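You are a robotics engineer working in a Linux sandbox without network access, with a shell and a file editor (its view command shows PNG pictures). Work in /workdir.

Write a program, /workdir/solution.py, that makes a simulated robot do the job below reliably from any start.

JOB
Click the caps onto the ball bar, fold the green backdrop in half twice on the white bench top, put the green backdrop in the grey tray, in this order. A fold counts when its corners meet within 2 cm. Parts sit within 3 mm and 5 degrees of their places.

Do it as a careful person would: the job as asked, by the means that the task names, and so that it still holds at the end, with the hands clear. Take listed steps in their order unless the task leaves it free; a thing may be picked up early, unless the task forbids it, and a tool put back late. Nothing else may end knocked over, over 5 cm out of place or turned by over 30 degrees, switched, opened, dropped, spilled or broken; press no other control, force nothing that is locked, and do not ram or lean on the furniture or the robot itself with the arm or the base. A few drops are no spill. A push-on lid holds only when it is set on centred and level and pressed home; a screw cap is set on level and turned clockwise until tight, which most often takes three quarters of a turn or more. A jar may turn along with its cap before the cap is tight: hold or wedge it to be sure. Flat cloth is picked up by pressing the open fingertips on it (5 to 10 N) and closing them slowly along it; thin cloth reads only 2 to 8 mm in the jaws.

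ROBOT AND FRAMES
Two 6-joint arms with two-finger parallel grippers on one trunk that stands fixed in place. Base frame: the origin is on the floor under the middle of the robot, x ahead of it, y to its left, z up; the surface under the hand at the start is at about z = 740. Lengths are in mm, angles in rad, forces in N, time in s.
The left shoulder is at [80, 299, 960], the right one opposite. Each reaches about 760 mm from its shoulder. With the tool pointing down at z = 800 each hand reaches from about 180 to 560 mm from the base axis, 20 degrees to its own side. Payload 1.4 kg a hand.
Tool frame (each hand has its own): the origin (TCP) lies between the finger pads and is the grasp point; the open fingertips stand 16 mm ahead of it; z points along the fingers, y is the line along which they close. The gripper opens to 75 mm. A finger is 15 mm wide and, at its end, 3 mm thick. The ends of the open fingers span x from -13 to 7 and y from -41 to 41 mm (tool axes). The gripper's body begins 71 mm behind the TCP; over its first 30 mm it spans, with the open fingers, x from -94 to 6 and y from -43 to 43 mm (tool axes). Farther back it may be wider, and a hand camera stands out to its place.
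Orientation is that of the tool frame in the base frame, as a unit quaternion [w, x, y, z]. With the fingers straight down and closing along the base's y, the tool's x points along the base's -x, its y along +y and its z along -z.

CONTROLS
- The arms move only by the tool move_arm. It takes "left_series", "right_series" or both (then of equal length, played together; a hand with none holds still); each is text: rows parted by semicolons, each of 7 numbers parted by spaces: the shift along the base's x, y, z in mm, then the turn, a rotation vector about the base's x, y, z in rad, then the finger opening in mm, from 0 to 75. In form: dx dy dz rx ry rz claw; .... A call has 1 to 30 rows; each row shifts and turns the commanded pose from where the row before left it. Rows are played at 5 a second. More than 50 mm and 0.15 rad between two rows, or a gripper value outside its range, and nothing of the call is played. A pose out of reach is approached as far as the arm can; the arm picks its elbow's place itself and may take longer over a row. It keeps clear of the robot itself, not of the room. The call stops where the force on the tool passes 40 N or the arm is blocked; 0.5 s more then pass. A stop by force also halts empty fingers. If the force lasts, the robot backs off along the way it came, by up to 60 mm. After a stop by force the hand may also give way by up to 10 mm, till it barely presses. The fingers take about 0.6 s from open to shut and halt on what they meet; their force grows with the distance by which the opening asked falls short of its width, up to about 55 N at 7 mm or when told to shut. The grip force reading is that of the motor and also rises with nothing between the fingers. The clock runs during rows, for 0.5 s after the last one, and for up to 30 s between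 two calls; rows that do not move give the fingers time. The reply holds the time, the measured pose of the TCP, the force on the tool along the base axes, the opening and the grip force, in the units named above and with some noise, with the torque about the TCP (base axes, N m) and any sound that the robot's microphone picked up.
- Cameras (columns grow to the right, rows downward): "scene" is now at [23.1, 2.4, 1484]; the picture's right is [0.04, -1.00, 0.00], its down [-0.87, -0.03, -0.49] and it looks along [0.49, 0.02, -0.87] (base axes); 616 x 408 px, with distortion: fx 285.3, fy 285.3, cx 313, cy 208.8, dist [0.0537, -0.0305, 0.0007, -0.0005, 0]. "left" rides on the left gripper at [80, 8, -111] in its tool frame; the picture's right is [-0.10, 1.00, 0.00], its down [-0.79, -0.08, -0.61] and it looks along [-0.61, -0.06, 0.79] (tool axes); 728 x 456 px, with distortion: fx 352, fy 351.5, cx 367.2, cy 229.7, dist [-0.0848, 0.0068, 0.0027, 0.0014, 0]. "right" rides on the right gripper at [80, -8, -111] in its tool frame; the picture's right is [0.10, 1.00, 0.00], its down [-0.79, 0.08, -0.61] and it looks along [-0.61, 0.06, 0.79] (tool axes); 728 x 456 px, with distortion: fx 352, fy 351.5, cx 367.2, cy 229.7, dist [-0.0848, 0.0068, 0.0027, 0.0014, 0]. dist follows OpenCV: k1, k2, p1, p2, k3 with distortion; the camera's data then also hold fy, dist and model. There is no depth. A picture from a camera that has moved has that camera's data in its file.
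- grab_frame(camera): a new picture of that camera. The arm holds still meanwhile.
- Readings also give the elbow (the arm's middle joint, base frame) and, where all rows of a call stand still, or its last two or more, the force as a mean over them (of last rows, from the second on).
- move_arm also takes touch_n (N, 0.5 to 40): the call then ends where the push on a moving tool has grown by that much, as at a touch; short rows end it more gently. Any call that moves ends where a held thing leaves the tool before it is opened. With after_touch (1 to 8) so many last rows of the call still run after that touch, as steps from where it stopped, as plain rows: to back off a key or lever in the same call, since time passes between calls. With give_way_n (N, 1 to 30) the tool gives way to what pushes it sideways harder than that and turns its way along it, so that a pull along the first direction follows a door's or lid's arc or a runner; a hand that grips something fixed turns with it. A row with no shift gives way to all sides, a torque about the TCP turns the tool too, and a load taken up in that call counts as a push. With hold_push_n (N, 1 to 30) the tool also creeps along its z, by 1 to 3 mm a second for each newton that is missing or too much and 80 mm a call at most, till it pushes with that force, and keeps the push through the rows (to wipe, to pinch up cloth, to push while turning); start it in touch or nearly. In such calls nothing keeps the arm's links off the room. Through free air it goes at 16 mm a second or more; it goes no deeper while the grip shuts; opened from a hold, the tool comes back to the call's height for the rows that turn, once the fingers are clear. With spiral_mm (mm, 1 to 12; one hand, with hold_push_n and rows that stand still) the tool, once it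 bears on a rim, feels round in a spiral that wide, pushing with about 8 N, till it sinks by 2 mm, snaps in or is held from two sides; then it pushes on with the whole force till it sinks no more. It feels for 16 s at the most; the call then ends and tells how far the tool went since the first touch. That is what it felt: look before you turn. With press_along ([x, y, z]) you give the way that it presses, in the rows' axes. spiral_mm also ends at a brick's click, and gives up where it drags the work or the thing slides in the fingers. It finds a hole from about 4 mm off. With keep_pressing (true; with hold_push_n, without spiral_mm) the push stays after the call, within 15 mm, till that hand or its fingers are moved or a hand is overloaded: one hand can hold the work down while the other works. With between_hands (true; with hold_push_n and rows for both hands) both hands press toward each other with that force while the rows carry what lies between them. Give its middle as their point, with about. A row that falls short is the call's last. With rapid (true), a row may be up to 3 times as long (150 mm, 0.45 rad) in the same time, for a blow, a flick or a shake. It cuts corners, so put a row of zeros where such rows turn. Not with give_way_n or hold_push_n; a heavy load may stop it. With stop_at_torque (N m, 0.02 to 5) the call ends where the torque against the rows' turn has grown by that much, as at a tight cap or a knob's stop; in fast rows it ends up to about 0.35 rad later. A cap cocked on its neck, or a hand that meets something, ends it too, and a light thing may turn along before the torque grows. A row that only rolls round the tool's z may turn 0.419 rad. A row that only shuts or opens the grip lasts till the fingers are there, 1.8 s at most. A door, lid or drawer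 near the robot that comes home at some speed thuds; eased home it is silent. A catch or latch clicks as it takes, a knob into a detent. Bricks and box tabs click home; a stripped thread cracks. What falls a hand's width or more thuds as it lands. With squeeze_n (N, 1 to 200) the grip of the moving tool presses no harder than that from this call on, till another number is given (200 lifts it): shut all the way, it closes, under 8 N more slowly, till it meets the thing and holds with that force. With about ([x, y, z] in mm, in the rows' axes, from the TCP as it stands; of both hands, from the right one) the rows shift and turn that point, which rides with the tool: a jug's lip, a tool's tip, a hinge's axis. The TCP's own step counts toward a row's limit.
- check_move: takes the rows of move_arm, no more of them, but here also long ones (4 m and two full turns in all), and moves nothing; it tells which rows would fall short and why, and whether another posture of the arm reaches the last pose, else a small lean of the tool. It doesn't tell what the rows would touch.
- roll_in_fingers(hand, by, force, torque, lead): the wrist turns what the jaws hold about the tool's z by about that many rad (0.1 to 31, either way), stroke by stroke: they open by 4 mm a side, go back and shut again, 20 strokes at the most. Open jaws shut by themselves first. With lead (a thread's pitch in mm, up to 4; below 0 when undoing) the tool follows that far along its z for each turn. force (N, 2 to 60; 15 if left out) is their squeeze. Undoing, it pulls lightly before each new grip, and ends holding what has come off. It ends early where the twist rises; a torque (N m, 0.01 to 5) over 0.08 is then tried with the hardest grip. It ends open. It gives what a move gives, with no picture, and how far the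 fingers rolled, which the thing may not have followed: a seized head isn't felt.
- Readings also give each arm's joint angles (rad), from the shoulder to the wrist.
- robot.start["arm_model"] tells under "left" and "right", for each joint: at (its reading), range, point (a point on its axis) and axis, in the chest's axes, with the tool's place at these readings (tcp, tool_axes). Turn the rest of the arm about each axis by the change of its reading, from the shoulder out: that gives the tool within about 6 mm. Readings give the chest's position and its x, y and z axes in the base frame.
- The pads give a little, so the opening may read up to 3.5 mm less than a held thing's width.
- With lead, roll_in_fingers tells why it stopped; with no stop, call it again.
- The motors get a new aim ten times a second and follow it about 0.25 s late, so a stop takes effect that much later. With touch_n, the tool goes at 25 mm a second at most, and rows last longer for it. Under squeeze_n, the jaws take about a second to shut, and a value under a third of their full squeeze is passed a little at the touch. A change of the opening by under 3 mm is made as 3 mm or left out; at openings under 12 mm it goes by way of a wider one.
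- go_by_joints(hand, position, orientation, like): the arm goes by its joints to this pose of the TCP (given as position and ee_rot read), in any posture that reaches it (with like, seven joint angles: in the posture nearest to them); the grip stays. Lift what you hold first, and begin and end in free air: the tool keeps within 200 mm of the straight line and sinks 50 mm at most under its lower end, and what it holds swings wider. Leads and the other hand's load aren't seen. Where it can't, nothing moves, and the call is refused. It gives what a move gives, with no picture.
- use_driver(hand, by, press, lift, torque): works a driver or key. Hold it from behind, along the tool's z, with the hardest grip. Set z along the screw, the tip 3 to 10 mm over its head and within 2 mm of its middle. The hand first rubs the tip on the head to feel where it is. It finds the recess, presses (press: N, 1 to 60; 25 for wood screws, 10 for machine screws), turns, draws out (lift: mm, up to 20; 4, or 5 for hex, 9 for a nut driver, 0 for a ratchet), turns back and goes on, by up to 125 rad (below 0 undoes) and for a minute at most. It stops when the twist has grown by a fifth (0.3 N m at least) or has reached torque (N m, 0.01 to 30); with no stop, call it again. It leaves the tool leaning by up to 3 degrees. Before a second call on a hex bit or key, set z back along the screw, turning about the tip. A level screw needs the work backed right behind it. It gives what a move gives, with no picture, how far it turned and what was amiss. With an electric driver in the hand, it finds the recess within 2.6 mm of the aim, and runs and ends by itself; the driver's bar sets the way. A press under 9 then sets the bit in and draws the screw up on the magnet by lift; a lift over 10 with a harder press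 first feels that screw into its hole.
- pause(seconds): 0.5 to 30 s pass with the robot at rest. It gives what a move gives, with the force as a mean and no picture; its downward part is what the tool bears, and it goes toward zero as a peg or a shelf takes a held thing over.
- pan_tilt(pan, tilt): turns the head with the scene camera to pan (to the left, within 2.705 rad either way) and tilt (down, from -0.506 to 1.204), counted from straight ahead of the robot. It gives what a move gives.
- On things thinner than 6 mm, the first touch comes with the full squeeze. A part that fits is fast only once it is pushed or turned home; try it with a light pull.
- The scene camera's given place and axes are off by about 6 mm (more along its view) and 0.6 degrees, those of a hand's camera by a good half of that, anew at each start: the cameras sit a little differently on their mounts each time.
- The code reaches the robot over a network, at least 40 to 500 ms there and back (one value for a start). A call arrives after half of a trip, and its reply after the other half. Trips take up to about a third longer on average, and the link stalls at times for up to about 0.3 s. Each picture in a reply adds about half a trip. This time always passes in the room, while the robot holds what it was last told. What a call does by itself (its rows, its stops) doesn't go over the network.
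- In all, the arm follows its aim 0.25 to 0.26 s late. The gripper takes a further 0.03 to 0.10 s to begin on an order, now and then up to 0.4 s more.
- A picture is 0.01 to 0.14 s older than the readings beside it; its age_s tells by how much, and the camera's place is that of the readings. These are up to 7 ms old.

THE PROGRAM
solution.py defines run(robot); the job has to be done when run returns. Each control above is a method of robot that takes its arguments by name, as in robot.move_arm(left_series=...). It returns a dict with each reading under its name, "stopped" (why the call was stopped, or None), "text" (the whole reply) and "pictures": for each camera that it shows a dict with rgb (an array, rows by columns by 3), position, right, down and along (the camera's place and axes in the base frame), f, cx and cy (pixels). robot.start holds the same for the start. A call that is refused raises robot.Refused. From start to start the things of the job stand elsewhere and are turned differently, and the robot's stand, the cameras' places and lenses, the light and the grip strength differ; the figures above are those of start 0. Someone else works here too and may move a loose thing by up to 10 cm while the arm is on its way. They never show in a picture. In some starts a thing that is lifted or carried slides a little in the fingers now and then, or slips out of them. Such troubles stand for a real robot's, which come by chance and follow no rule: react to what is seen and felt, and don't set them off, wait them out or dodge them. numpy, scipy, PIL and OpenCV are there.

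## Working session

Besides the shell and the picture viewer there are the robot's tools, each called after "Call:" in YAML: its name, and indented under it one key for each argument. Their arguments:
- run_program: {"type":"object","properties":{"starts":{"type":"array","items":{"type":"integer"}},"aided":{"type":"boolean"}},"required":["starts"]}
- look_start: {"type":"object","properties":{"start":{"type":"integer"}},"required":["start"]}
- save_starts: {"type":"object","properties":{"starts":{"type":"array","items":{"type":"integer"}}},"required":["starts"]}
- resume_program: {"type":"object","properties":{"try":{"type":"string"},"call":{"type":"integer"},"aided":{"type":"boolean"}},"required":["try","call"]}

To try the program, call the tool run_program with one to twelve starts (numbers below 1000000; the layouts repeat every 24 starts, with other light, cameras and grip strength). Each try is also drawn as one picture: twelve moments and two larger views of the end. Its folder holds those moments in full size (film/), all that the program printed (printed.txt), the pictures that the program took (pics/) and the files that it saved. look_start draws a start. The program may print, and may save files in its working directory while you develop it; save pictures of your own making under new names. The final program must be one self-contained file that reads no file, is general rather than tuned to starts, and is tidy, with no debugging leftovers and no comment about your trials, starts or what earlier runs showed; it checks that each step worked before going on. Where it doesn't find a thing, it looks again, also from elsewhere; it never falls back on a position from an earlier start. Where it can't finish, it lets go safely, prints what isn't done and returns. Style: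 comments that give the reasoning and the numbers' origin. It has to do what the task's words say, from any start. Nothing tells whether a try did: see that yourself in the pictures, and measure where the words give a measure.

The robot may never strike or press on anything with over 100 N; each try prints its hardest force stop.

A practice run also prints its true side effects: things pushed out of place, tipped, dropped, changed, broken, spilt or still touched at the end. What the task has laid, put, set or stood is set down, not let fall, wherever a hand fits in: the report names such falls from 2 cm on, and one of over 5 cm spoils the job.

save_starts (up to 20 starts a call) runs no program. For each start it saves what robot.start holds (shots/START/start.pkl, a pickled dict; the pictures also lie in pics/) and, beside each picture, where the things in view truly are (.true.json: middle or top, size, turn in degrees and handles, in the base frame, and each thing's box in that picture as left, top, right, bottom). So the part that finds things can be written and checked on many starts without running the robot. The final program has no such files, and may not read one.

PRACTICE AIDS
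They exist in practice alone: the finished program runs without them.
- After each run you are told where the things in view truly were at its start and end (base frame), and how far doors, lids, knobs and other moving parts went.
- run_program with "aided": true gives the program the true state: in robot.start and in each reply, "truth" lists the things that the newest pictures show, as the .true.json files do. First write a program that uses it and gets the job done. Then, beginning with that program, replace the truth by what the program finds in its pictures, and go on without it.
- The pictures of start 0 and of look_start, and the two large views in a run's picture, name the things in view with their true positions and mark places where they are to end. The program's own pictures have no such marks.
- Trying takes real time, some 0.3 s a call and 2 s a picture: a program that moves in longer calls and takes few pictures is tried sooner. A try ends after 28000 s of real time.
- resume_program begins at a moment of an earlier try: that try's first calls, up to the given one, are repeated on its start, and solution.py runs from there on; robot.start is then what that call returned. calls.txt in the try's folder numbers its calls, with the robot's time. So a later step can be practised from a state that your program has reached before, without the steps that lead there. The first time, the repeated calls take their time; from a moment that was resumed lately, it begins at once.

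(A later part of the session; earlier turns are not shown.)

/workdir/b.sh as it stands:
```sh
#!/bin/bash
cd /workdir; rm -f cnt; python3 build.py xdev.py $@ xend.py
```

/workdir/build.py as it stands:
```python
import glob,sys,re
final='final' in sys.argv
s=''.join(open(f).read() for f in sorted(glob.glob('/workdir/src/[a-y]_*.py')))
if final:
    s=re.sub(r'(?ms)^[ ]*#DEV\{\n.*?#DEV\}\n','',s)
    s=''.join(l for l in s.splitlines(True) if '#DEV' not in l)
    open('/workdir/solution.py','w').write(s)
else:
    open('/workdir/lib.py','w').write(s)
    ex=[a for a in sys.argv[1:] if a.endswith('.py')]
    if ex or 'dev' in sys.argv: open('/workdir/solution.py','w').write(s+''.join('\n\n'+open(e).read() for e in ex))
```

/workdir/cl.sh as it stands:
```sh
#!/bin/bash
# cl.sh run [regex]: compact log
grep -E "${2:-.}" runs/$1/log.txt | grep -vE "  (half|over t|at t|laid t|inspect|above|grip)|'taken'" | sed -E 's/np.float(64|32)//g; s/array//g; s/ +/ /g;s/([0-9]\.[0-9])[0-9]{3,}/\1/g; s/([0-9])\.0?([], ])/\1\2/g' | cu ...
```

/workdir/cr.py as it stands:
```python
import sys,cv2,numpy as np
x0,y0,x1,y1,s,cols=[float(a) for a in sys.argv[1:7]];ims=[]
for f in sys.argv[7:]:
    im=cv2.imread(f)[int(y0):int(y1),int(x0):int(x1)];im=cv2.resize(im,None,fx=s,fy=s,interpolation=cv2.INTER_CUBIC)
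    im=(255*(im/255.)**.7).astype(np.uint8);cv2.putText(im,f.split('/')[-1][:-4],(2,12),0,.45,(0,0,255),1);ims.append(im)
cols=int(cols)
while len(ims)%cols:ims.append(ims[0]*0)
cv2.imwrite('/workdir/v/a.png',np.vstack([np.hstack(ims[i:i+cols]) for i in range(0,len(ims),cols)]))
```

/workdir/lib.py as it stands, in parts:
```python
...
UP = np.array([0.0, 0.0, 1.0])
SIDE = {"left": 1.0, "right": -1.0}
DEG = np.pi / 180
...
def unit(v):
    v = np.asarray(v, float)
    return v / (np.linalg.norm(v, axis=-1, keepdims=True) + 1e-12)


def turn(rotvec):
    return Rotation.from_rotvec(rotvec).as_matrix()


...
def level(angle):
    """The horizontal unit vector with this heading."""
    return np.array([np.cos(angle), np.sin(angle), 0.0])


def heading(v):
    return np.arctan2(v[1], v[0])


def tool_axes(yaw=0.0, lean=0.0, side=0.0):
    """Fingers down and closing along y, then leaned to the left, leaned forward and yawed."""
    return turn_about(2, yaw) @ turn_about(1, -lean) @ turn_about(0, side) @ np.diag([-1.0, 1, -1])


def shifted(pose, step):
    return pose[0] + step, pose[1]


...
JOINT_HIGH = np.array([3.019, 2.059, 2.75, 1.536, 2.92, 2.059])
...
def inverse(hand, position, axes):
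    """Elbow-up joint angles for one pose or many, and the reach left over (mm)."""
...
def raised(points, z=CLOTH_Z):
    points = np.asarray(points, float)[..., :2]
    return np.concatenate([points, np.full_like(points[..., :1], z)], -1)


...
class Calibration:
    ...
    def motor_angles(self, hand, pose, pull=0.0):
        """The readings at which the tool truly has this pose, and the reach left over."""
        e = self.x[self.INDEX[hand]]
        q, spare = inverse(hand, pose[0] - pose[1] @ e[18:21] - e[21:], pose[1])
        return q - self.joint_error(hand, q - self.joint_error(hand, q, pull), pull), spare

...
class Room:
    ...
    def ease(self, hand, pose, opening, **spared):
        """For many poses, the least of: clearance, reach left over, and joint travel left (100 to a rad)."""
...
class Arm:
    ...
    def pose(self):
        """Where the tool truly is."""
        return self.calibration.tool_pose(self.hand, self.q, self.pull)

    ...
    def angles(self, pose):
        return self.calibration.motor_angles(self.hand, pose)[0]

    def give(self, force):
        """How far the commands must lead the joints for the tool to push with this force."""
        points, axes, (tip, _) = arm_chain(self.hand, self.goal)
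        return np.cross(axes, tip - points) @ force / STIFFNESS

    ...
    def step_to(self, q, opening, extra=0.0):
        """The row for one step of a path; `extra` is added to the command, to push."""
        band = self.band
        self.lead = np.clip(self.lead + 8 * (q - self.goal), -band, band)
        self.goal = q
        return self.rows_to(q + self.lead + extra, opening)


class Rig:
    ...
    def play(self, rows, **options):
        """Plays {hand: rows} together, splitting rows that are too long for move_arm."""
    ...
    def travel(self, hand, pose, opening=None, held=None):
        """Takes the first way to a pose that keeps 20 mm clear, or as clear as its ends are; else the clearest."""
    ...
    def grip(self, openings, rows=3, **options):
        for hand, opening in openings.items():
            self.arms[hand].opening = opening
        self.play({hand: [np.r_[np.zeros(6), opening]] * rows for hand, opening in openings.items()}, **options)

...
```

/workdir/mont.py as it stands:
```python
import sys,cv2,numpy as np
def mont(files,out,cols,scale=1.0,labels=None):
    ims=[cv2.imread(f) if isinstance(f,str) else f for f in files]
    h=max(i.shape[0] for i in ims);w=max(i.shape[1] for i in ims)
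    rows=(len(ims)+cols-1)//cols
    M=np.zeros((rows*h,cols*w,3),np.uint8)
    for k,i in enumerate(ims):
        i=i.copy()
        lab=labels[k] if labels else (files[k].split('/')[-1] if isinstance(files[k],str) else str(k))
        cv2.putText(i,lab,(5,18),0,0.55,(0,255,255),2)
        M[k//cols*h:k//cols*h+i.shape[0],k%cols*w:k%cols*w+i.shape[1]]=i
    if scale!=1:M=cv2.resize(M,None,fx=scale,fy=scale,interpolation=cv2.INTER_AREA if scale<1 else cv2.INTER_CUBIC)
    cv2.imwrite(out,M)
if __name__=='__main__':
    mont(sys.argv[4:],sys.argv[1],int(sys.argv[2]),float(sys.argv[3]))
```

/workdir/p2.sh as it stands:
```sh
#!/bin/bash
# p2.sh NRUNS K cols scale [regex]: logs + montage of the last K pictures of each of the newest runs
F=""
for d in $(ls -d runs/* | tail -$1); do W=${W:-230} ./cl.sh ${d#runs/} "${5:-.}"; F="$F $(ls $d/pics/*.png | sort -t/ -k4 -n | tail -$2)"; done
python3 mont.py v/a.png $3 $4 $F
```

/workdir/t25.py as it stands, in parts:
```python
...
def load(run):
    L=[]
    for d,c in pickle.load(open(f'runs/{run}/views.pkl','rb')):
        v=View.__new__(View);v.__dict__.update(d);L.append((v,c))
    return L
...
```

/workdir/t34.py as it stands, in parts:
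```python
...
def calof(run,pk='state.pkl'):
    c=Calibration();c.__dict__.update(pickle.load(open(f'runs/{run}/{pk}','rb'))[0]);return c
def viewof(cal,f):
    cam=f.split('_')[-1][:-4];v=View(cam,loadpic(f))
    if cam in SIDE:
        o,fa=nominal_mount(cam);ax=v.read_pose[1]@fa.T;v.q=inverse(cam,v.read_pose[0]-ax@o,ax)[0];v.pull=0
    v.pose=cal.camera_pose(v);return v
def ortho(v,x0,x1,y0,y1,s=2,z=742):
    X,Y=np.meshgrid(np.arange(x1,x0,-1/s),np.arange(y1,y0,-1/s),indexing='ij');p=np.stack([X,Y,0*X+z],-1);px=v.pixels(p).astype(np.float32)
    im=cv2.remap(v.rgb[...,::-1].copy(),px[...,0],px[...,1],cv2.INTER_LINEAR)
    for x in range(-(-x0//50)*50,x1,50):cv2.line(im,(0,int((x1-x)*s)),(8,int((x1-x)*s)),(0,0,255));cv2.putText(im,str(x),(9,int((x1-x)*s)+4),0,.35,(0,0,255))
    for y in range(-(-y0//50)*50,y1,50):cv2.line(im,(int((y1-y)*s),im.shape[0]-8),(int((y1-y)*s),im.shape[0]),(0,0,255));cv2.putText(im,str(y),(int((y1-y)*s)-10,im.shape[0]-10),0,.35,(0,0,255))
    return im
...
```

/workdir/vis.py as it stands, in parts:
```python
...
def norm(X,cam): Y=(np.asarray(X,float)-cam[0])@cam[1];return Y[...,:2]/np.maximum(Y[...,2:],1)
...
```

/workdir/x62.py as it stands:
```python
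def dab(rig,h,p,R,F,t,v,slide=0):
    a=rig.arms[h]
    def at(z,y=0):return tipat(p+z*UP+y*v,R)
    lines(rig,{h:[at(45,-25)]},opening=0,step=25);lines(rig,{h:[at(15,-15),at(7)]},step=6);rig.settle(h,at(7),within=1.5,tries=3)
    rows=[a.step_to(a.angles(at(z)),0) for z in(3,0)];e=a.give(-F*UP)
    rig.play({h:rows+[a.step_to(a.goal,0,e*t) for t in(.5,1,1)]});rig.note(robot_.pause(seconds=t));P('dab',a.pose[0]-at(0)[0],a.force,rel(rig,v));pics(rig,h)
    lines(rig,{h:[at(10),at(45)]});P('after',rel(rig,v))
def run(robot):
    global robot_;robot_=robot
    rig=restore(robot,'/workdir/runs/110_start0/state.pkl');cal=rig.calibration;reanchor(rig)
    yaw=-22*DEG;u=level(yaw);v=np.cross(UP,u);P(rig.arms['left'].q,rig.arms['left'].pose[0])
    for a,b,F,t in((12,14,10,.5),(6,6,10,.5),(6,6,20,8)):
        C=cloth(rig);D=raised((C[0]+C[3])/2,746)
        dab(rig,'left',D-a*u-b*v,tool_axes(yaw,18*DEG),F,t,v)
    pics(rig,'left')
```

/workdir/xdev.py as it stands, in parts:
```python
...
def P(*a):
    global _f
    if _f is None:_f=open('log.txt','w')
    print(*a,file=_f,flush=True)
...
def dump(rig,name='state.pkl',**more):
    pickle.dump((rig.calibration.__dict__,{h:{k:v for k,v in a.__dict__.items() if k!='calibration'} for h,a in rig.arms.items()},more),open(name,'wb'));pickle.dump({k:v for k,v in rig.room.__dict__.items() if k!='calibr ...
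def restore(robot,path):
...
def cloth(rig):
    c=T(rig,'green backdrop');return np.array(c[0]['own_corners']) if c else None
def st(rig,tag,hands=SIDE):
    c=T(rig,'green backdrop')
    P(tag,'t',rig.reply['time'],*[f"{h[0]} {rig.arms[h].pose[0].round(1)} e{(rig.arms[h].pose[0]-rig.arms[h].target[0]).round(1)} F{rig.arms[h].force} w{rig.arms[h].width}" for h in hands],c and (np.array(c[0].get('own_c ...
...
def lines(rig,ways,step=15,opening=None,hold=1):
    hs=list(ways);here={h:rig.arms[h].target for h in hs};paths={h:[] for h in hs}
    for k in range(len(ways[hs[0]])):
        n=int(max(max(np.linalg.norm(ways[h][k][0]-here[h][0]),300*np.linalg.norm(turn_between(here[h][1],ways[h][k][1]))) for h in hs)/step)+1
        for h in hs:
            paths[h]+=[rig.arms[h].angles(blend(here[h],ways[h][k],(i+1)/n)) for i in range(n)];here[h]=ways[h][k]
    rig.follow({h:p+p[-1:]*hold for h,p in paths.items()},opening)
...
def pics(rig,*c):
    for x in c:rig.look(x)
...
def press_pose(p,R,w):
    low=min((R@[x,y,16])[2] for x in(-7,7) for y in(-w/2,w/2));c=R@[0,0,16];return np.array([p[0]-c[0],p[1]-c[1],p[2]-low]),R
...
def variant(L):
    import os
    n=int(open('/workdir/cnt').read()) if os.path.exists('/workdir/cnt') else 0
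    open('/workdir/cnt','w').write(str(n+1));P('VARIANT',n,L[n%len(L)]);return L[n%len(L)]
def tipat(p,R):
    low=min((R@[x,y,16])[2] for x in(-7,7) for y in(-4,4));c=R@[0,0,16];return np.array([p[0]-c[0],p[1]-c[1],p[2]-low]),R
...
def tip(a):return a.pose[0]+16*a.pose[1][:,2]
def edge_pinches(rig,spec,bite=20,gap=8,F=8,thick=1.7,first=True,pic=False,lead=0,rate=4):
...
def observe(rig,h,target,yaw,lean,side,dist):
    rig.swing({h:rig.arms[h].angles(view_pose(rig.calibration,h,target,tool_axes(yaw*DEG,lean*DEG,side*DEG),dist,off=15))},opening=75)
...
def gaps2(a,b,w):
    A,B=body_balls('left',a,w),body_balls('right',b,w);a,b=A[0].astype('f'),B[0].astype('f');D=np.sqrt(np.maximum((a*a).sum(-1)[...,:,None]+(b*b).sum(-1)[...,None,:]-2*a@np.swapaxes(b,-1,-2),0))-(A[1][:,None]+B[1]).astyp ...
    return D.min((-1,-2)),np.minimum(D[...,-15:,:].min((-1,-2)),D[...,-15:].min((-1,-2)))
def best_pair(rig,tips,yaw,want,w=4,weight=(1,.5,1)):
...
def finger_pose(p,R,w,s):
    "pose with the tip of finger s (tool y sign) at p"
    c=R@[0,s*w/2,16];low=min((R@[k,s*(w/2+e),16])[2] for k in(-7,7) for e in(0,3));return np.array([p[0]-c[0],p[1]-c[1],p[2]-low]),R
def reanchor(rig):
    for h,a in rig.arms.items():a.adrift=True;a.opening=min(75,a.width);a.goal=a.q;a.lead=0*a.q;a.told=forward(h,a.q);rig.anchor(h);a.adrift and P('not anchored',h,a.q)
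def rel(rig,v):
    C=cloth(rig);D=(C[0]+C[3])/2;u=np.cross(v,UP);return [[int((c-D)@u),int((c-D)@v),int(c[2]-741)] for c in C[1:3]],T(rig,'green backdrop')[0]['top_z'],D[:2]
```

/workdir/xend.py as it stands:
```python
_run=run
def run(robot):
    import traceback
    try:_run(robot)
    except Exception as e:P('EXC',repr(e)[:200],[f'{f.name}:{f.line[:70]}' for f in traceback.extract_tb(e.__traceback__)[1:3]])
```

```bash
cd /workdir; python3 -c "
from lib import *
for l in(18,25,32):
    R=tool_axes(-22*DEG,l*DEG);print(inverse('left',np.array([570,16,753.])-16*R[:,2],R))"; sed -i "s/tool_axes(yaw,18\*DEG)/tool_axes(yaw,32*DEG)/" x62.py; ./b.sh x62.py
```

```text
(array([0.51124702, 1.47537863, 0.24017101, 1.11426272, 1.6100303 ,
       0.12110759]), np.float64(-12.83701016755981))
(array([0.5165107 , 1.22029095, 0.77674509, 0.7115888 , 1.62667465,
       0.12024588]), np.float64(18.45800961510207))
(array([0.52208021, 1.06968584, 1.11883115, 0.39886079, 1.64381473,
       0.11733101]), np.float64(48.997019868162226))
```

Call:
resume_program:
  try: "114_start0"
  call: 134
  aided: true

```text
start 0: the program ran to its end; ended at 258 s after 22 calls; force stops 0; side effects: bd cloth is still touched; picture: runs/117_start0/film.png
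truly, at the start (base frame, mm): sphere cap middle [653.0, 451.0, 759.0], turned -31.0 degrees; sphere cap middle [361.0, 394.0, 759.0], turned 169.0 degrees; sphere cap middle [281.0, 362.0, 759.0], turned -144.0 degrees; sphere cap middle [476.0, 379.0, 759.0], turned 149.0 degrees; green backdrop middle [440.0, 44.0, 741.0], its own corners [[278.0, 225.0, 741.0], [296.0, -154.0, 741.0], [604.0, -137.0, 741.0], [582.0, 241.0, 742.0]], 98% lying open; white bench top top [498.0, -295.0, 740.0], turned -90.0 degrees; tray top [412.0, -342.0, 744.0], turned -90.0 degrees; ball bar middle [383.0, 290.0, 771.0], turned -90.0 degrees; grey tray middle [412.0, -342.0, 752.0], turned -90.0 degrees
truly, at the end (base frame, mm): sphere cap middle [653.0, 451.0, 759.0], turned -31.0 degrees; sphere cap middle [361.0, 394.0, 759.0], turned 169.0 degrees; green backdrop middle [476.0, -13.0, 743.0], its own corners [[587.0, 27.0, 740.0], [583.0, 21.0, 743.0], [586.0, 25.0, 742.0], [585.0, 25.0, 741.0]], 26% lying open; white bench top top [498.0, -295.0, 740.0], turned -90.0 degrees; tray top [412.0, -342.0, 744.0], turned -90.0 degrees; grey tray middle [412.0, -342.0, 752.0], turned -90.0 degrees; ball bar middle [383.0, 290.0, 771.0], turned -90.0 degrees
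```

```bash
cd /workdir; ./cl.sh $(ls runs | tail -1); python3 cr.py 250 130 490 330 2 4 $(ls runs/$(ls runs | tail -1)/pics/*.png | sort -t/ -k4 -n | tail -4)
```

```text
[ 0.53 0.5 1.69 0.39 1.57 -0.02] [465.89 70.54 863.76]
dab [-2.79 -2.01 -2.54] [ 1.2 -0.7 14 ] ([[-4, -8, 9], [0, 0, 2]], 757, ([586.5, 25 ]))
after ([[-9, -13, 22], [0, -4, 13]], 763, ([586.5, 25 ]))
dab [-1.85 0.2 -1.81] [ 1.7 -1.1 15.3] ([[-2, -6, 1], [0, -1, 1]], 757, ([586.5, 25 ]))
after ([[-5, -10, 20], [0, -4, 13]], 761, ([586.5, 25 ]))
 REPLY 257.9 ['stopped in row 7 (left hand): the arm was blocked; the commanded pose is now the measured one']
EXC Stopped('stopped in row 7 (left hand): the arm was blocked; the commanded pose is now the measured one') ["run:dab(rig,'left',D-a*u-b*v,tool_axes(yaw,32*DEG),F,t,v)", 'dab:rig.play({h:rows+[a.step
```

View /workdir/v/a.png

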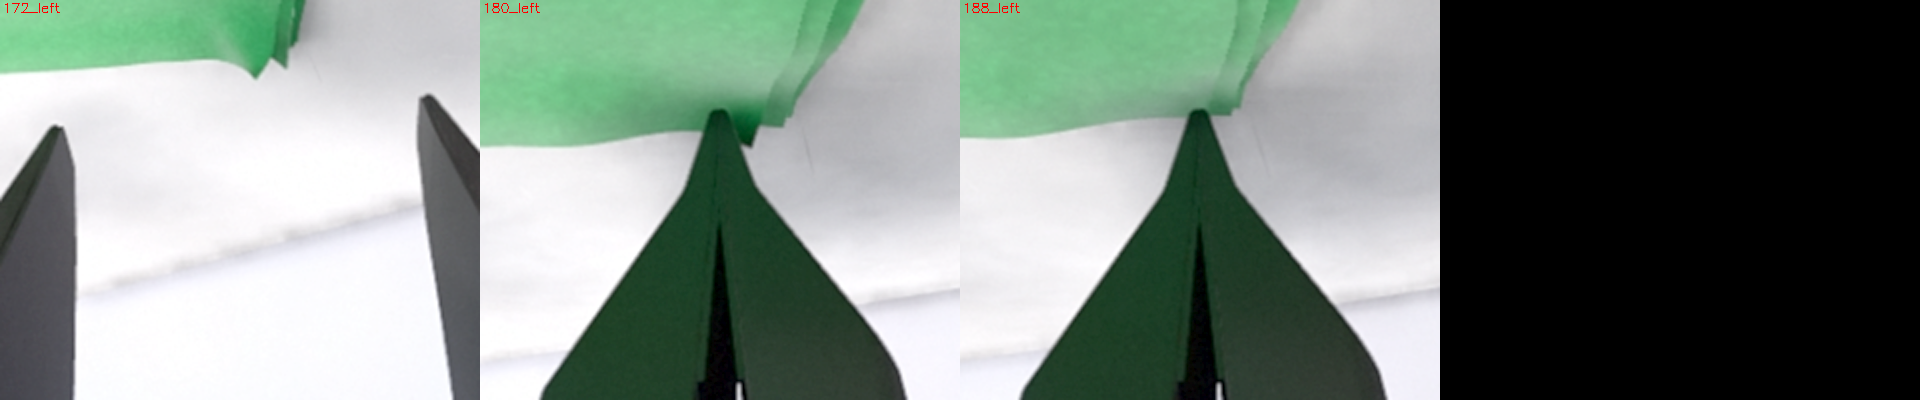

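```bash
cd /workdir; cat >> xdev.py <<'E'
def reach_lean(rig,h,p,yaw,leans=range(0,42,3),need=28):
    for l in leans:
        q,sp=rig.calibration.motor_angles(h,tipat(p,tool_axes(yaw,l*DEG)))
        if sp>need and (JOINT_HIGH-q).min()>.15:break
    return tool_axes(yaw,l*DEG)
def unroll(rig,h,pin,d,tilt=3,F=5,w=74):
    a=rig.arms[h];R=turn(-tilt*DEG*np.cross(UP,d))@reach_lean(rig,h,pin,heading(d)-np.pi/2)
    def at(x,z=0):return finger_pose(pin+z*UP,R,x,-1)
    lines(rig,{h:[at(4,45)]},opening=0,step=25);lines(rig,{h:[at(4,20),at(4,10)]},step=8)
    rows=[a.step_to(a.angles(at(4,z)),0) for z in(4,0)];e=a.give(-F*UP)
    rig.play({h:rows+[a.step_to(a.goal,0,e*t) for t in(.5,1,1)]});dz=a.pose[0][2]-at(4)[0][2]
    rig.play({h:[a.step_to(a.angles(at(x,dz)),x,e) for x in list(np.arange(12,w+1,5))+[w]]})
    lines(rig,{h:[at(w,15),at(w,45)]});P('swept',rel(rig,d))
E
cat > x63.py <<'E'
def run(robot):
    bite,fin,nin,fl,Ht=variant([(43,30,14,-15,170),(36,30,14,-15,177),(43,22,14,-12,170)]);H=220
    rig=restore(robot,'/workdir/runs/107_start0/state.pkl');cal=rig.calibration
    C=cloth(rig);r=rig.arms['right'];l=rig.arms['left'];v=unit(C[0]+C[3]-C[1]-C[2]);v[2]=0;u=np.cross(v,UP);yaw=heading(u)
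    A=raised((C[1]+C[2])/2);B=A-155*u
    R={'right':tool_axes(yaw,fl*DEG),'left':tool_axes(yaw,42*DEG)}
    spec={'right':(A-fin*u,v,R['right']),'left':(B+(nin+4)*u,v,R['left'])}
    pre={h:press_pose(spec[h][0]+18*v,R[h],51) for h in SIDE};P(gaps2(pre['left'],pre['right'],51),rig.room.ease('right',(pre['right'][0][None],pre['right'][1][None]),51))
    rig.travel('left',shifted(pre['left'],30*UP-15*u),51);rig.travel('right',shifted(pre['right'],50*UP+15*u-60*v),51)
    g=edge_pinches(rig,spec,bite,F=9,first=False,lead=1)
    t0={h:raised(g[h][0]+16*g[h][1][:,2]) for h in SIDE}
    want={'right':np.array([0,fl,0]),'left':np.array([0,42,0])}
    def at(dy,z):return best_pair(rig,{h:t0[h]+dy*v+z*UP for h in SIDE},yaw,want)
    def go(*W,step=20):lines(rig,{h:[w[h] for w in W] for h in SIDE},step=step)
    go({h:shifted(g[h],30*UP) for h in SIDE});st(rig,'lift');pics(rig,'right')
    go(at(0,120),at(0,H),step=25)
    go(at(0,Ht));st(rig,'turn',[])
    C=cloth(rig);D=(C[0]+C[3])/2;dy=(D-t0['right'])@v-bite;dx=(D-A)@u;P('dy',dy,'dx',dx)
    for h in SIDE:t0[h]=t0[h]+dx*u
    go(at(dy-125,Ht-25),at(dy-30,45),at(dy+5,14),step=12);C=cloth(rig);P('down',(tip(r)-C[0])@v,(tip(r)-C[0])@u,rel(rig,v));pics(rig,'right');dump(rig,v=v)
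    rig.grip({h:24 for h in SIDE},rows=1)
    lines(rig,{h:[shifted(rig.arms[h].target,10*UP+8*v),shifted(rig.arms[h].target,25*UP+30*v),shifted(rig.arms[h].target,50*UP+40*v)] for h in SIDE},step=8);P('released',rel(rig,v));pics(rig,'right')
    lines(rig,{'right':[shifted(r.target,np.array([-20,-220,40.]))]})
    for a,b in((25,80),(125,70)):
        C=cloth(rig);D=raised((C[0]+C[3])/2,746);unroll(rig,'left',D-a*u-b*v,v)
    observe(rig,'left',D-70*u-40*v,-30,30,0,250);pics(rig,'left');dump(rig,'end.pkl',v=v)
E
./b.sh x63.py
```

```text
(no output)
```

Call:
resume_program:
  try: "107_start0"
  call: 78
  aided: true

```text
start 0: the program ran to its end; ended at 208 s after 31 calls; force stops 0; side effects: none; picture: runs/118_start0/film.png
truly, at the start (base frame, mm): sphere cap middle [653.0, 451.0, 759.0], turned -31.0 degrees; sphere cap middle [361.0, 394.0, 759.0], turned 169.0 degrees; sphere cap middle [281.0, 362.0, 759.0], turned -144.0 degrees; sphere cap middle [476.0, 379.0, 759.0], turned 149.0 degrees; green backdrop middle [440.0, 44.0, 741.0], its own corners [[278.0, 225.0, 741.0], [296.0, -154.0, 741.0], [604.0, -137.0, 741.0], [582.0, 241.0, 742.0]], 98% lying open; white bench top top [498.0, -295.0, 740.0], turned -90.0 degrees; tray top [412.0, -342.0, 744.0], turned -90.0 degrees; ball bar middle [383.0, 290.0, 771.0], turned -90.0 degrees; grey tray middle [412.0, -342.0, 752.0], turned -90.0 degrees
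truly, at the end (base frame, mm): sphere cap middle [653.0, 451.0, 759.0], turned -31.0 degrees; sphere cap middle [361.0, 394.0, 759.0], turned 169.0 degrees; sphere cap middle [281.0, 362.0, 759.0], turned -144.0 degrees; sphere cap middle [476.0, 379.0, 759.0], turned 149.0 degrees; green backdrop middle [467.0, -39.0, 744.0], its own corners [[558.0, 36.0, 741.0], [552.0, 36.0, 754.0], [552.0, 37.0, 753.0], [556.0, 34.0, 743.0]], 26% lying open; white bench top top [498.0, -295.0, 740.0], turned -90.0 degrees; tray top [412.0, -342.0, 744.0], turned -90.0 degrees; grey tray middle [412.0, -342.0, 752.0], turned -90.0 degrees; ball bar middle [383.0, 290.0, 771.0], turned -90.0 degrees; hexagon post middle [525.0, -546.0, 776.0], turned -90.0 degrees; hexagon post middle [467.0, -546.0, 776.0], turned -90.0 degrees; hexagon post middle [409.0, -546.0, 776.0], turned -90.0 degrees; hexagon post middle [351.0, -546.0, 776.0], turned -90.0 degrees; post holder middle [438.0, -575.0, 747.0], turned -90.0 degrees; hexagon post middle [525.0, -604.0, 776.0], turned -90.0 degrees; hexagon post middle [467.0, -604.0, 776.0], turned -90.0 degrees
```

Call:
resume_program:
  try: "107_start0"
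  call: 78
  aided: true

```text
start 0: the program ran to its end; ended at 203 s after 31 calls; force stops 0; side effects: none; picture: runs/119_start0/film.png
truly, at the start (base frame, mm): sphere cap middle [653.0, 451.0, 759.0], turned -31.0 degrees; sphere cap middle [361.0, 394.0, 759.0], turned 169.0 degrees; sphere cap middle [281.0, 362.0, 759.0], turned -144.0 degrees; sphere cap middle [476.0, 379.0, 759.0], turned 149.0 degrees; green backdrop middle [440.0, 44.0, 741.0], its own corners [[278.0, 225.0, 741.0], [296.0, -154.0, 741.0], [604.0, -137.0, 741.0], [582.0, 241.0, 742.0]], 98% lying open; white bench top top [498.0, -295.0, 740.0], turned -90.0 degrees; tray top [412.0, -342.0, 744.0], turned -90.0 degrees; ball bar middle [383.0, 290.0, 771.0], turned -90.0 degrees; grey tray middle [412.0, -342.0, 752.0], turned -90.0 degrees
truly, at the end (base frame, mm): sphere cap middle [653.0, 451.0, 759.0], turned -31.0 degrees; sphere cap middle [361.0, 394.0, 759.0], turned 169.0 degrees; sphere cap middle [281.0, 362.0, 759.0], turned -144.0 degrees; sphere cap middle [476.0, 379.0, 759.0], turned 149.0 degrees; green backdrop middle [462.0, -36.0, 744.0], its own corners [[556.0, 29.0, 741.0], [553.0, 22.0, 758.0], [557.0, 34.0, 753.0], [555.0, 25.0, 742.0]], 26% lying open; white bench top top [498.0, -295.0, 740.0], turned -90.0 degrees; tray top [412.0, -342.0, 744.0], turned -90.0 degrees; grey tray middle [412.0, -342.0, 752.0], turned -90.0 degrees; ball bar middle [383.0, 290.0, 771.0], turned -90.0 degrees; hexagon post middle [525.0, -546.0, 776.0], turned -90.0 degrees; hexagon post middle [467.0, -546.0, 776.0], turned -90.0 degrees; hexagon post middle [409.0, -546.0, 776.0], turned -90.0 degrees; hexagon post middle [351.0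, -546.0, 776.0], turned -90.0 degrees; post holder middle [438.0, -575.0, 747.0], turned -90.0 degrees; hexagon post middle [525.0, -604.0, 776.0], turned -90.0 degrees; hexagon post middle [467.0, -604.0, 776.0], turned -90.0 degrees
```

```bash
cd /workdir; ./p2.sh 2 4 4 0.5 '^[^p]'
```

```text
VARIANT 0 (43, 30, 14, -15, 170)
((33.5), (82.1)) [1]
shut right inner moved -1.1 w 7.5 8.6
shut left inner moved -3.8 w 5.8 6.9
lift t 159.3 l [ 351.7 -101.3 785.2] e[-2.3 -1 -2.6] F[-1 1 -4.2] w3.1 r [ 471.9 -126.6 788.4] e[-1.7 4.2 -2 ] F[ 8.2 1.6 -3.6] w7.5 ([[583, 193, 741], [488, -134, 754], [494, -132, 773], [582, 191, 743]], 787, 0.46)
turn t 164.7 ([[560, 61, 741], [490, -136, 897], [493, -132, 918], [559, 58, 743]], 932, 0.28)
dy 159.6 dx 13.3
down -48.1 -33.7 ([[-8, -55, 7], [-8, -46, 20]], 773, ([560.5, 62.5]))
released ([[-6, -7, 21], [-5, -7, 17]], 762, ([563.5, 58.5]))
swept ([[-4, 0, 14], [-6, 1, 12]], 760, ([565.5, 40 ]))
swept ([[-5, 0, 13], [-5, 0, 12]], 758, ([557, 35]))
VARIANT 1 (36, 30, 14, -15, 177)
((33.5), (82.1)) [1]
shut right inner moved -2 w 4.1 54.8
shut left inner moved -2.5 w 3.1 54.4
lift t 159.4 l [ 351.3 -105.8 787.7] e[-1 1.4 -1.1] F[-1.3 1.8 -3.4] w3.1 r [ 470.1 -134.1 788.6] e[-1.8 3.6 -1.7] F[-0.4 -1.3 -3.9] w4.1 ([[583, 191, 741], [493, -139, 764], [495, -140, 769], [583, 187, 743]], 784, 0.46)
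turn t 164.2 ([[557, 52, 741], [494, -136, 917], [494, -136, 923], [557, 48, 743]], 933, 0.28)
dy 163.8 dx 13.1
down -40.8 -38.2 ([[-9, -36, 15], [-8, -38, 20]], 771, ([560.5, 52 ]))
released ([[-2, -14, 19], [-1, 4, 15]], 762, ([561.5, 51 ]))
swept ([[-2, -5, 17], [0, 6, 13]], 762, ([564.5, 30 ]))
swept ([[-1, -5, 17], [0, 7, 12]], 761, ([555.5, 27 ]))
```

View /workdir/v/a.png

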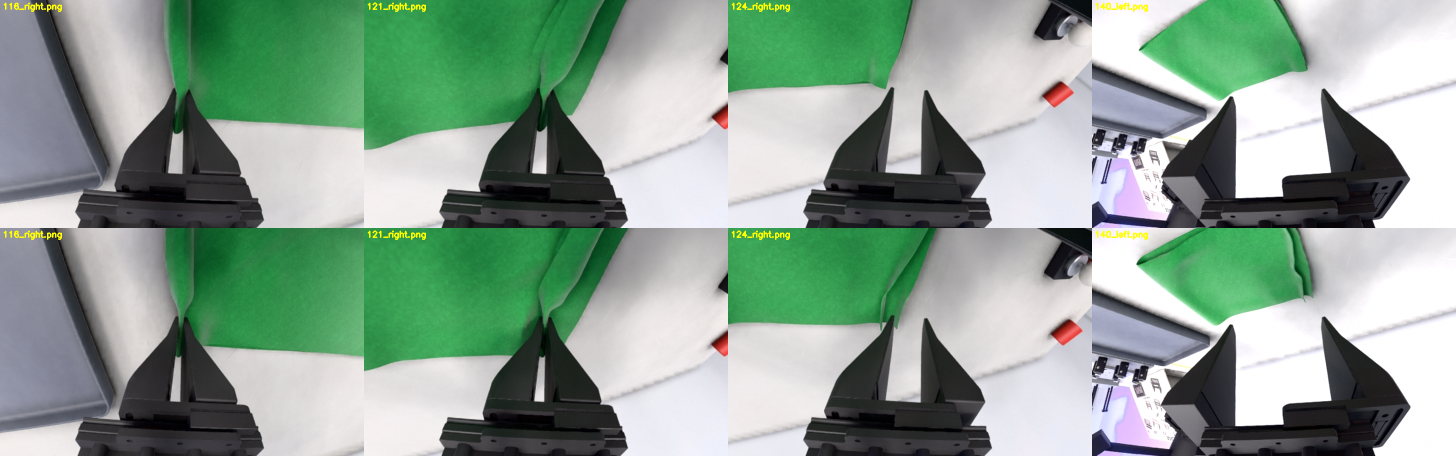

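```bash
cd /workdir; cat > x64.py <<'E'
def run(robot):
    h,bite,off,fl,H,side=variant([('right',43,68,-12,220,10),('left',43,70,28,170,-30)]);Ht=170
    rig=restore(robot,'/workdir/runs/107_start0/state.pkl');cal=rig.calibration;o='left' if h=='right' else 'right'
    C=cloth(rig);a=rig.arms[h];v=unit(C[0]+C[3]-C[1]-C[2]);v[2]=0;u=np.cross(v,UP);yaw=heading(u)
    A=raised((C[1]+C[2])/2);R=tool_axes(yaw,fl*DEG)
    rig.travel(h,shifted(press_pose(A-off*u+18*v,R,51),40*UP),51)
    g=edge_pinches(rig,{h:(A-off*u,v,R)},bite,F=9,first=False,lead=1)[h];t0=raised(g[0]+16*g[1][:,2])
    def at(dy,z,l,s=0):return tipat(t0+dy*v+z*UP,tool_axes(yaw,l*DEG,s*DEG))
    def go(*W,step=20):lines(rig,{h:list(W)},step=step)
    l=max(fl,5)
    go(shifted(g,30*UP));st(rig,'lift',[]);pics(rig,h)
    go(at(0,120,l),at(0,H,l+8),step=25)
    go(at(0,Ht,l));st(rig,'turn',[]);pics(rig,h)
    C=cloth(rig);D=(C[0]+C[3])/2;dy=(D-t0)@v-bite;dx=(D-A)@u;P('dy',dy,'dx',dx);t0=t0+dx*u
    go(at(dy-125,Ht-25,l),at(dy-30,45,l+5,side),at(dy+5,14,l+5,side),step=12);P('down',rel(rig,v));pics(rig,h)
    rig.grip({h:24},rows=1);p=a.target
    go(shifted(p,10*UP+8*v),shifted(p,25*UP+30*v),shifted(p,90*UP+40*v),step=8);P('released',rel(rig,v));pics(rig,h)
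E
./b.sh x64.py
```

```text
(no output)
```

Call:
resume_program:
  try: "107_start0"
  call: 78
  aided: true

```text
start 0: the program ran to its end; ended at 168 s after 18 calls; force stops 0; side effects: none; picture: runs/120_start0/film.png
truly, at the start (base frame, mm): sphere cap middle [653.0, 451.0, 759.0], turned -31.0 degrees; sphere cap middle [361.0, 394.0, 759.0], turned 169.0 degrees; sphere cap middle [281.0, 362.0, 759.0], turned -144.0 degrees; sphere cap middle [476.0, 379.0, 759.0], turned 149.0 degrees; green backdrop middle [440.0, 44.0, 741.0], its own corners [[278.0, 225.0, 741.0], [296.0, -154.0, 741.0], [604.0, -137.0, 741.0], [582.0, 241.0, 742.0]], 98% lying open; white bench top top [498.0, -295.0, 740.0], turned -90.0 degrees; tray top [412.0, -342.0, 744.0], turned -90.0 degrees; ball bar middle [383.0, 290.0, 771.0], turned -90.0 degrees; grey tray middle [412.0, -342.0, 752.0], turned -90.0 degrees
truly, at the end (base frame, mm): sphere cap middle [653.0, 451.0, 759.0], turned -31.0 degrees; sphere cap middle [361.0, 394.0, 759.0], turned 169.0 degrees; sphere cap middle [281.0, 362.0, 759.0], turned -144.0 degrees; sphere cap middle [476.0, 379.0, 759.0], turned 149.0 degrees; green backdrop middle [483.0, -8.0, 745.0], its own corners [[568.0, 73.0, 741.0], [562.0, 65.0, 758.0], [564.0, 80.0, 749.0], [567.0, 70.0, 743.0]], 25% lying open; tray top [412.0, -342.0, 744.0], turned -90.0 degrees; ball bar middle [383.0, 290.0, 771.0], turned -90.0 degrees; grey tray middle [412.0, -342.0, 752.0], turned -90.0 degrees
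```

Call:
resume_program:
  try: "107_start0"
  call: 78
  aided: true

```text
start 0: the program ran to its end; ended at 170 s after 18 calls; force stops 0; side effects: none; picture: runs/121_start0/film.png
truly, at the start (base frame, mm): sphere cap middle [653.0, 451.0, 759.0], turned -31.0 degrees; sphere cap middle [361.0, 394.0, 759.0], turned 169.0 degrees; sphere cap middle [281.0, 362.0, 759.0], turned -144.0 degrees; sphere cap middle [476.0, 379.0, 759.0], turned 149.0 degrees; green backdrop middle [440.0, 44.0, 741.0], its own corners [[278.0, 225.0, 741.0], [296.0, -154.0, 741.0], [604.0, -137.0, 741.0], [582.0, 241.0, 742.0]], 98% lying open; white bench top top [498.0, -295.0, 740.0], turned -90.0 degrees; tray top [412.0, -342.0, 744.0], turned -90.0 degrees; ball bar middle [383.0, 290.0, 771.0], turned -90.0 degrees; grey tray middle [412.0, -342.0, 752.0], turned -90.0 degrees
truly, at the end (base frame, mm): sphere cap middle [653.0, 451.0, 759.0], turned -31.0 degrees; sphere cap middle [361.0, 394.0, 759.0], turned 169.0 degrees; sphere cap middle [281.0, 362.0, 759.0], turned -144.0 degrees; sphere cap middle [476.0, 379.0, 759.0], turned 149.0 degrees; green backdrop middle [457.0, 36.0, 745.0], its own corners [[548.0, 115.0, 741.0], [500.0, 41.0, 764.0], [548.0, 113.0, 750.0], [547.0, 112.0, 743.0]], 26% lying open; white bench top top [498.0, -295.0, 740.0], turned -90.0 degrees; tray top [412.0, -342.0, 744.0], turned -90.0 degrees; ball bar middle [383.0, 290.0, 771.0], turned -90.0 degrees; hexagon post middle [351.0, -546.0, 776.0], turned -90.0 degrees; hexagon post middle [409.0, -546.0, 776.0], turned -90.0 degrees; hexagon post middle [351.0, -604.0, 776.0], turned -90.0 degrees; hexagon post middle [467.0, -546.0, 776.0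], turned -90.0 degrees; grey tray middle [412.0, -342.0, 752.0], turned -90.0 degrees; hexagon post middle [409.0, -604.0, 776.0], turned -90.0 degrees; post holder middle [438.0, -575.0, 747.0], turned -90.0 degrees; hexagon post middle [467.0, -604.0, 776.0], turned -90.0 degrees
```

```bash
cd /workdir; ./p2.sh 2 4 4 0.5 '^[^p]'
```

```text
VARIANT 0 ('right', 43, 68, -12, 220, 10)
shut right inner moved -3.9 w 3.7 20.4
lift t 153.4 ([[582, 196, 741], [480, -149, 768], [484, -148, 773], [581, 193, 743]], 789, 0.47)
turn t 157.5 ([[565, 69, 741], [483, -144, 921], [480, -144, 930], [564, 66, 743]], 936, 0.29)
dy 168.6 dx 16.2
down ([[-13, -63, 25], [-15, -64, 31]], 782, ([567.5, 71.5]))
released ([[-3, -7, 17], [-5, 7, 8]], 766, ([567.5, 71.5]))
VARIANT 1 ('left', 43, 70, 28, 170, -30)
shut left inner moved -3.5 w 4.8 8.3
lift t 155.5 ([[581, 197, 741], [464, -168, 741], [472, -169, 765], [580, 193, 743]], 787, 0.48)
turn t 158.9 ([[546, 114, 741], [444, -167, 866], [478, -144, 868], [545, 110, 743]], 913, 0.36)
dy 207.3 dx -12.7
down ([[-25, -87, 4], [-15, -75, 21]], 779, ([547.5, 113.5]))
released ([[-28, -81, 23], [0, 0, 9]], 766, ([547.5, 113.5]))
```

View /workdir/v/a.png

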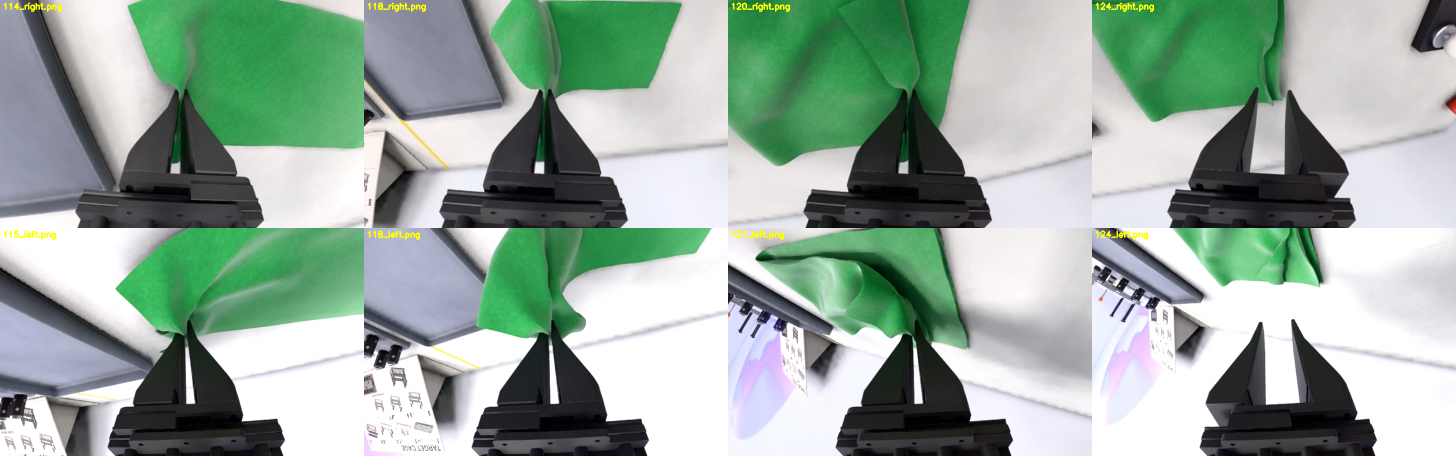

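```bash
cd /workdir; tail -1 runs/120_start0/calls.txt; python3 - <<'E'
import json,glob,numpy as np
for s in range(24):
    f=glob.glob(f'shots/{s}/pics/*scene*.true.json')[0];d=json.load(open(f));d=d if isinstance(d,list) else d.get('things',d)
    c=[t for t in d if t['name']=='green backdrop']
    if c and 'own_corners' in c[0]:C=np.array(c[0]['own_corners']);print(s,np.linalg.norm(C-np.roll(C,-1,0),axis=1).round().astype(int),int(c[0]['top_z']),end=' | ')
E
cat > x65.py <<'E'
def run(robot):
    bite,gp,zr=variant([(30,10,45),(45,10,45),(20,10,45)])
    rig=restore(robot,'/workdir/runs/107_start0/state.pkl');cal=rig.calibration;reanchor(rig);r=rig.arms['right']
    yaw=-10*DEG;u=level(yaw);v=np.cross(UP,u)
    C=cloth(rig);D=raised((C[0]+C[3])/2,746);unroll(rig,'right',D-25*u-78*v,v)
    C=cloth(rig);D=raised((C[0]+C[3])/2,746)
    observe(rig,'right',D-70*u-100*v,0,10,0,300);pics(rig,'right');dump(rig)
E
./b.sh x65.py
```

```text
96 168.0 s grab_frame
0 [379 308 379 304] 752 | 1 [379 308 379 305] 752 | 2 [380 308 378 305] 752 | 3 [379 308 379 304] 752 | 4 [379 308 377 304] 752 | 5 [380 308 379 304] 752 | 6 [380 308 379 305] 752 | 7 [379 308 379 304] 752 | 8 [379 307 378 305] 752 | 9 [379 308 378 305] 752 | 10 [379 308 378 304] 752 | 11 [379 308 379 305] 752 | 12 [380 308 378 305] 752 | 13 [379 308 379 304] 752 | 14 [379 308 378 305] 752 | 15 [379 308 379 305] 752 | 16 [379 307 379 304] 752 | 17 [380 308 378 305] 752 | 18 [380 307 378 304] 752 | 19 [379 308 378 304] 752 | 20 [379 308 378 304] 752 | 21 [380 308 378 305] 752 | 22 [380 307 379 304] 752 | 23 [380 308 378 305] 752 | 
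```

Call:
resume_program:
  try: "120_start0"
  call: 96
  aided: true

```text
start 0: the program ran to its end; ended at 182 s after 9 calls; force stops 0; side effects: none; picture: runs/122_start0/film.png
truly, at the start (base frame, mm): sphere cap middle [653.0, 451.0, 759.0], turned -31.0 degrees; sphere cap middle [361.0, 394.0, 759.0], turned 169.0 degrees; sphere cap middle [281.0, 362.0, 759.0], turned -144.0 degrees; sphere cap middle [476.0, 379.0, 759.0], turned 149.0 degrees; green backdrop middle [440.0, 44.0, 741.0], its own corners [[278.0, 225.0, 741.0], [296.0, -154.0, 741.0], [604.0, -137.0, 741.0], [582.0, 241.0, 742.0]], 98% lying open; white bench top top [498.0, -295.0, 740.0], turned -90.0 degrees; tray top [412.0, -342.0, 744.0], turned -90.0 degrees; ball bar middle [383.0, 290.0, 771.0], turned -90.0 degrees; grey tray middle [412.0, -342.0, 752.0], turned -90.0 degrees
truly, at the end (base frame, mm): sphere cap middle [653.0, 451.0, 759.0], turned -31.0 degrees; sphere cap middle [361.0, 394.0, 759.0], turned 169.0 degrees; sphere cap middle [281.0, 362.0, 759.0], turned -144.0 degrees; sphere cap middle [476.0, 379.0, 759.0], turned 149.0 degrees; green backdrop middle [484.0, -22.0, 745.0], its own corners [[574.0, 53.0, 741.0], [571.0, 48.0, 752.0], [571.0, 61.0, 745.0], [573.0, 51.0, 743.0]], 26% lying open; white bench top top [498.0, -295.0, 740.0], turned -90.0 degrees; ball bar middle [383.0, 290.0, 771.0], turned -90.0 degrees; grey tray middle [412.0, -342.0, 752.0], turned -90.0 degrees
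```

```bash
cd /workdir; ./cl.sh 122_start0; tail -1 runs/122_start0/calls.txt; python3 - <<'E'
from t34 import *
from mont import mont
f=sorted(glob.glob('runs/122_start0/pics/*right.png'))[-1]
mont([cv2.imread(f),ortho(viewof(calof('122_start0'),f),350,600,-180,120,s=1.8,z=745)],'v/a.png',2)
E
```

```text
VARIANT 0 (30, 10, 45)
swept ([[-1, -4, 11], [-4, 8, 4]], 762, ([573.5, 52 ]))
105 181.7 s grab_frame
```

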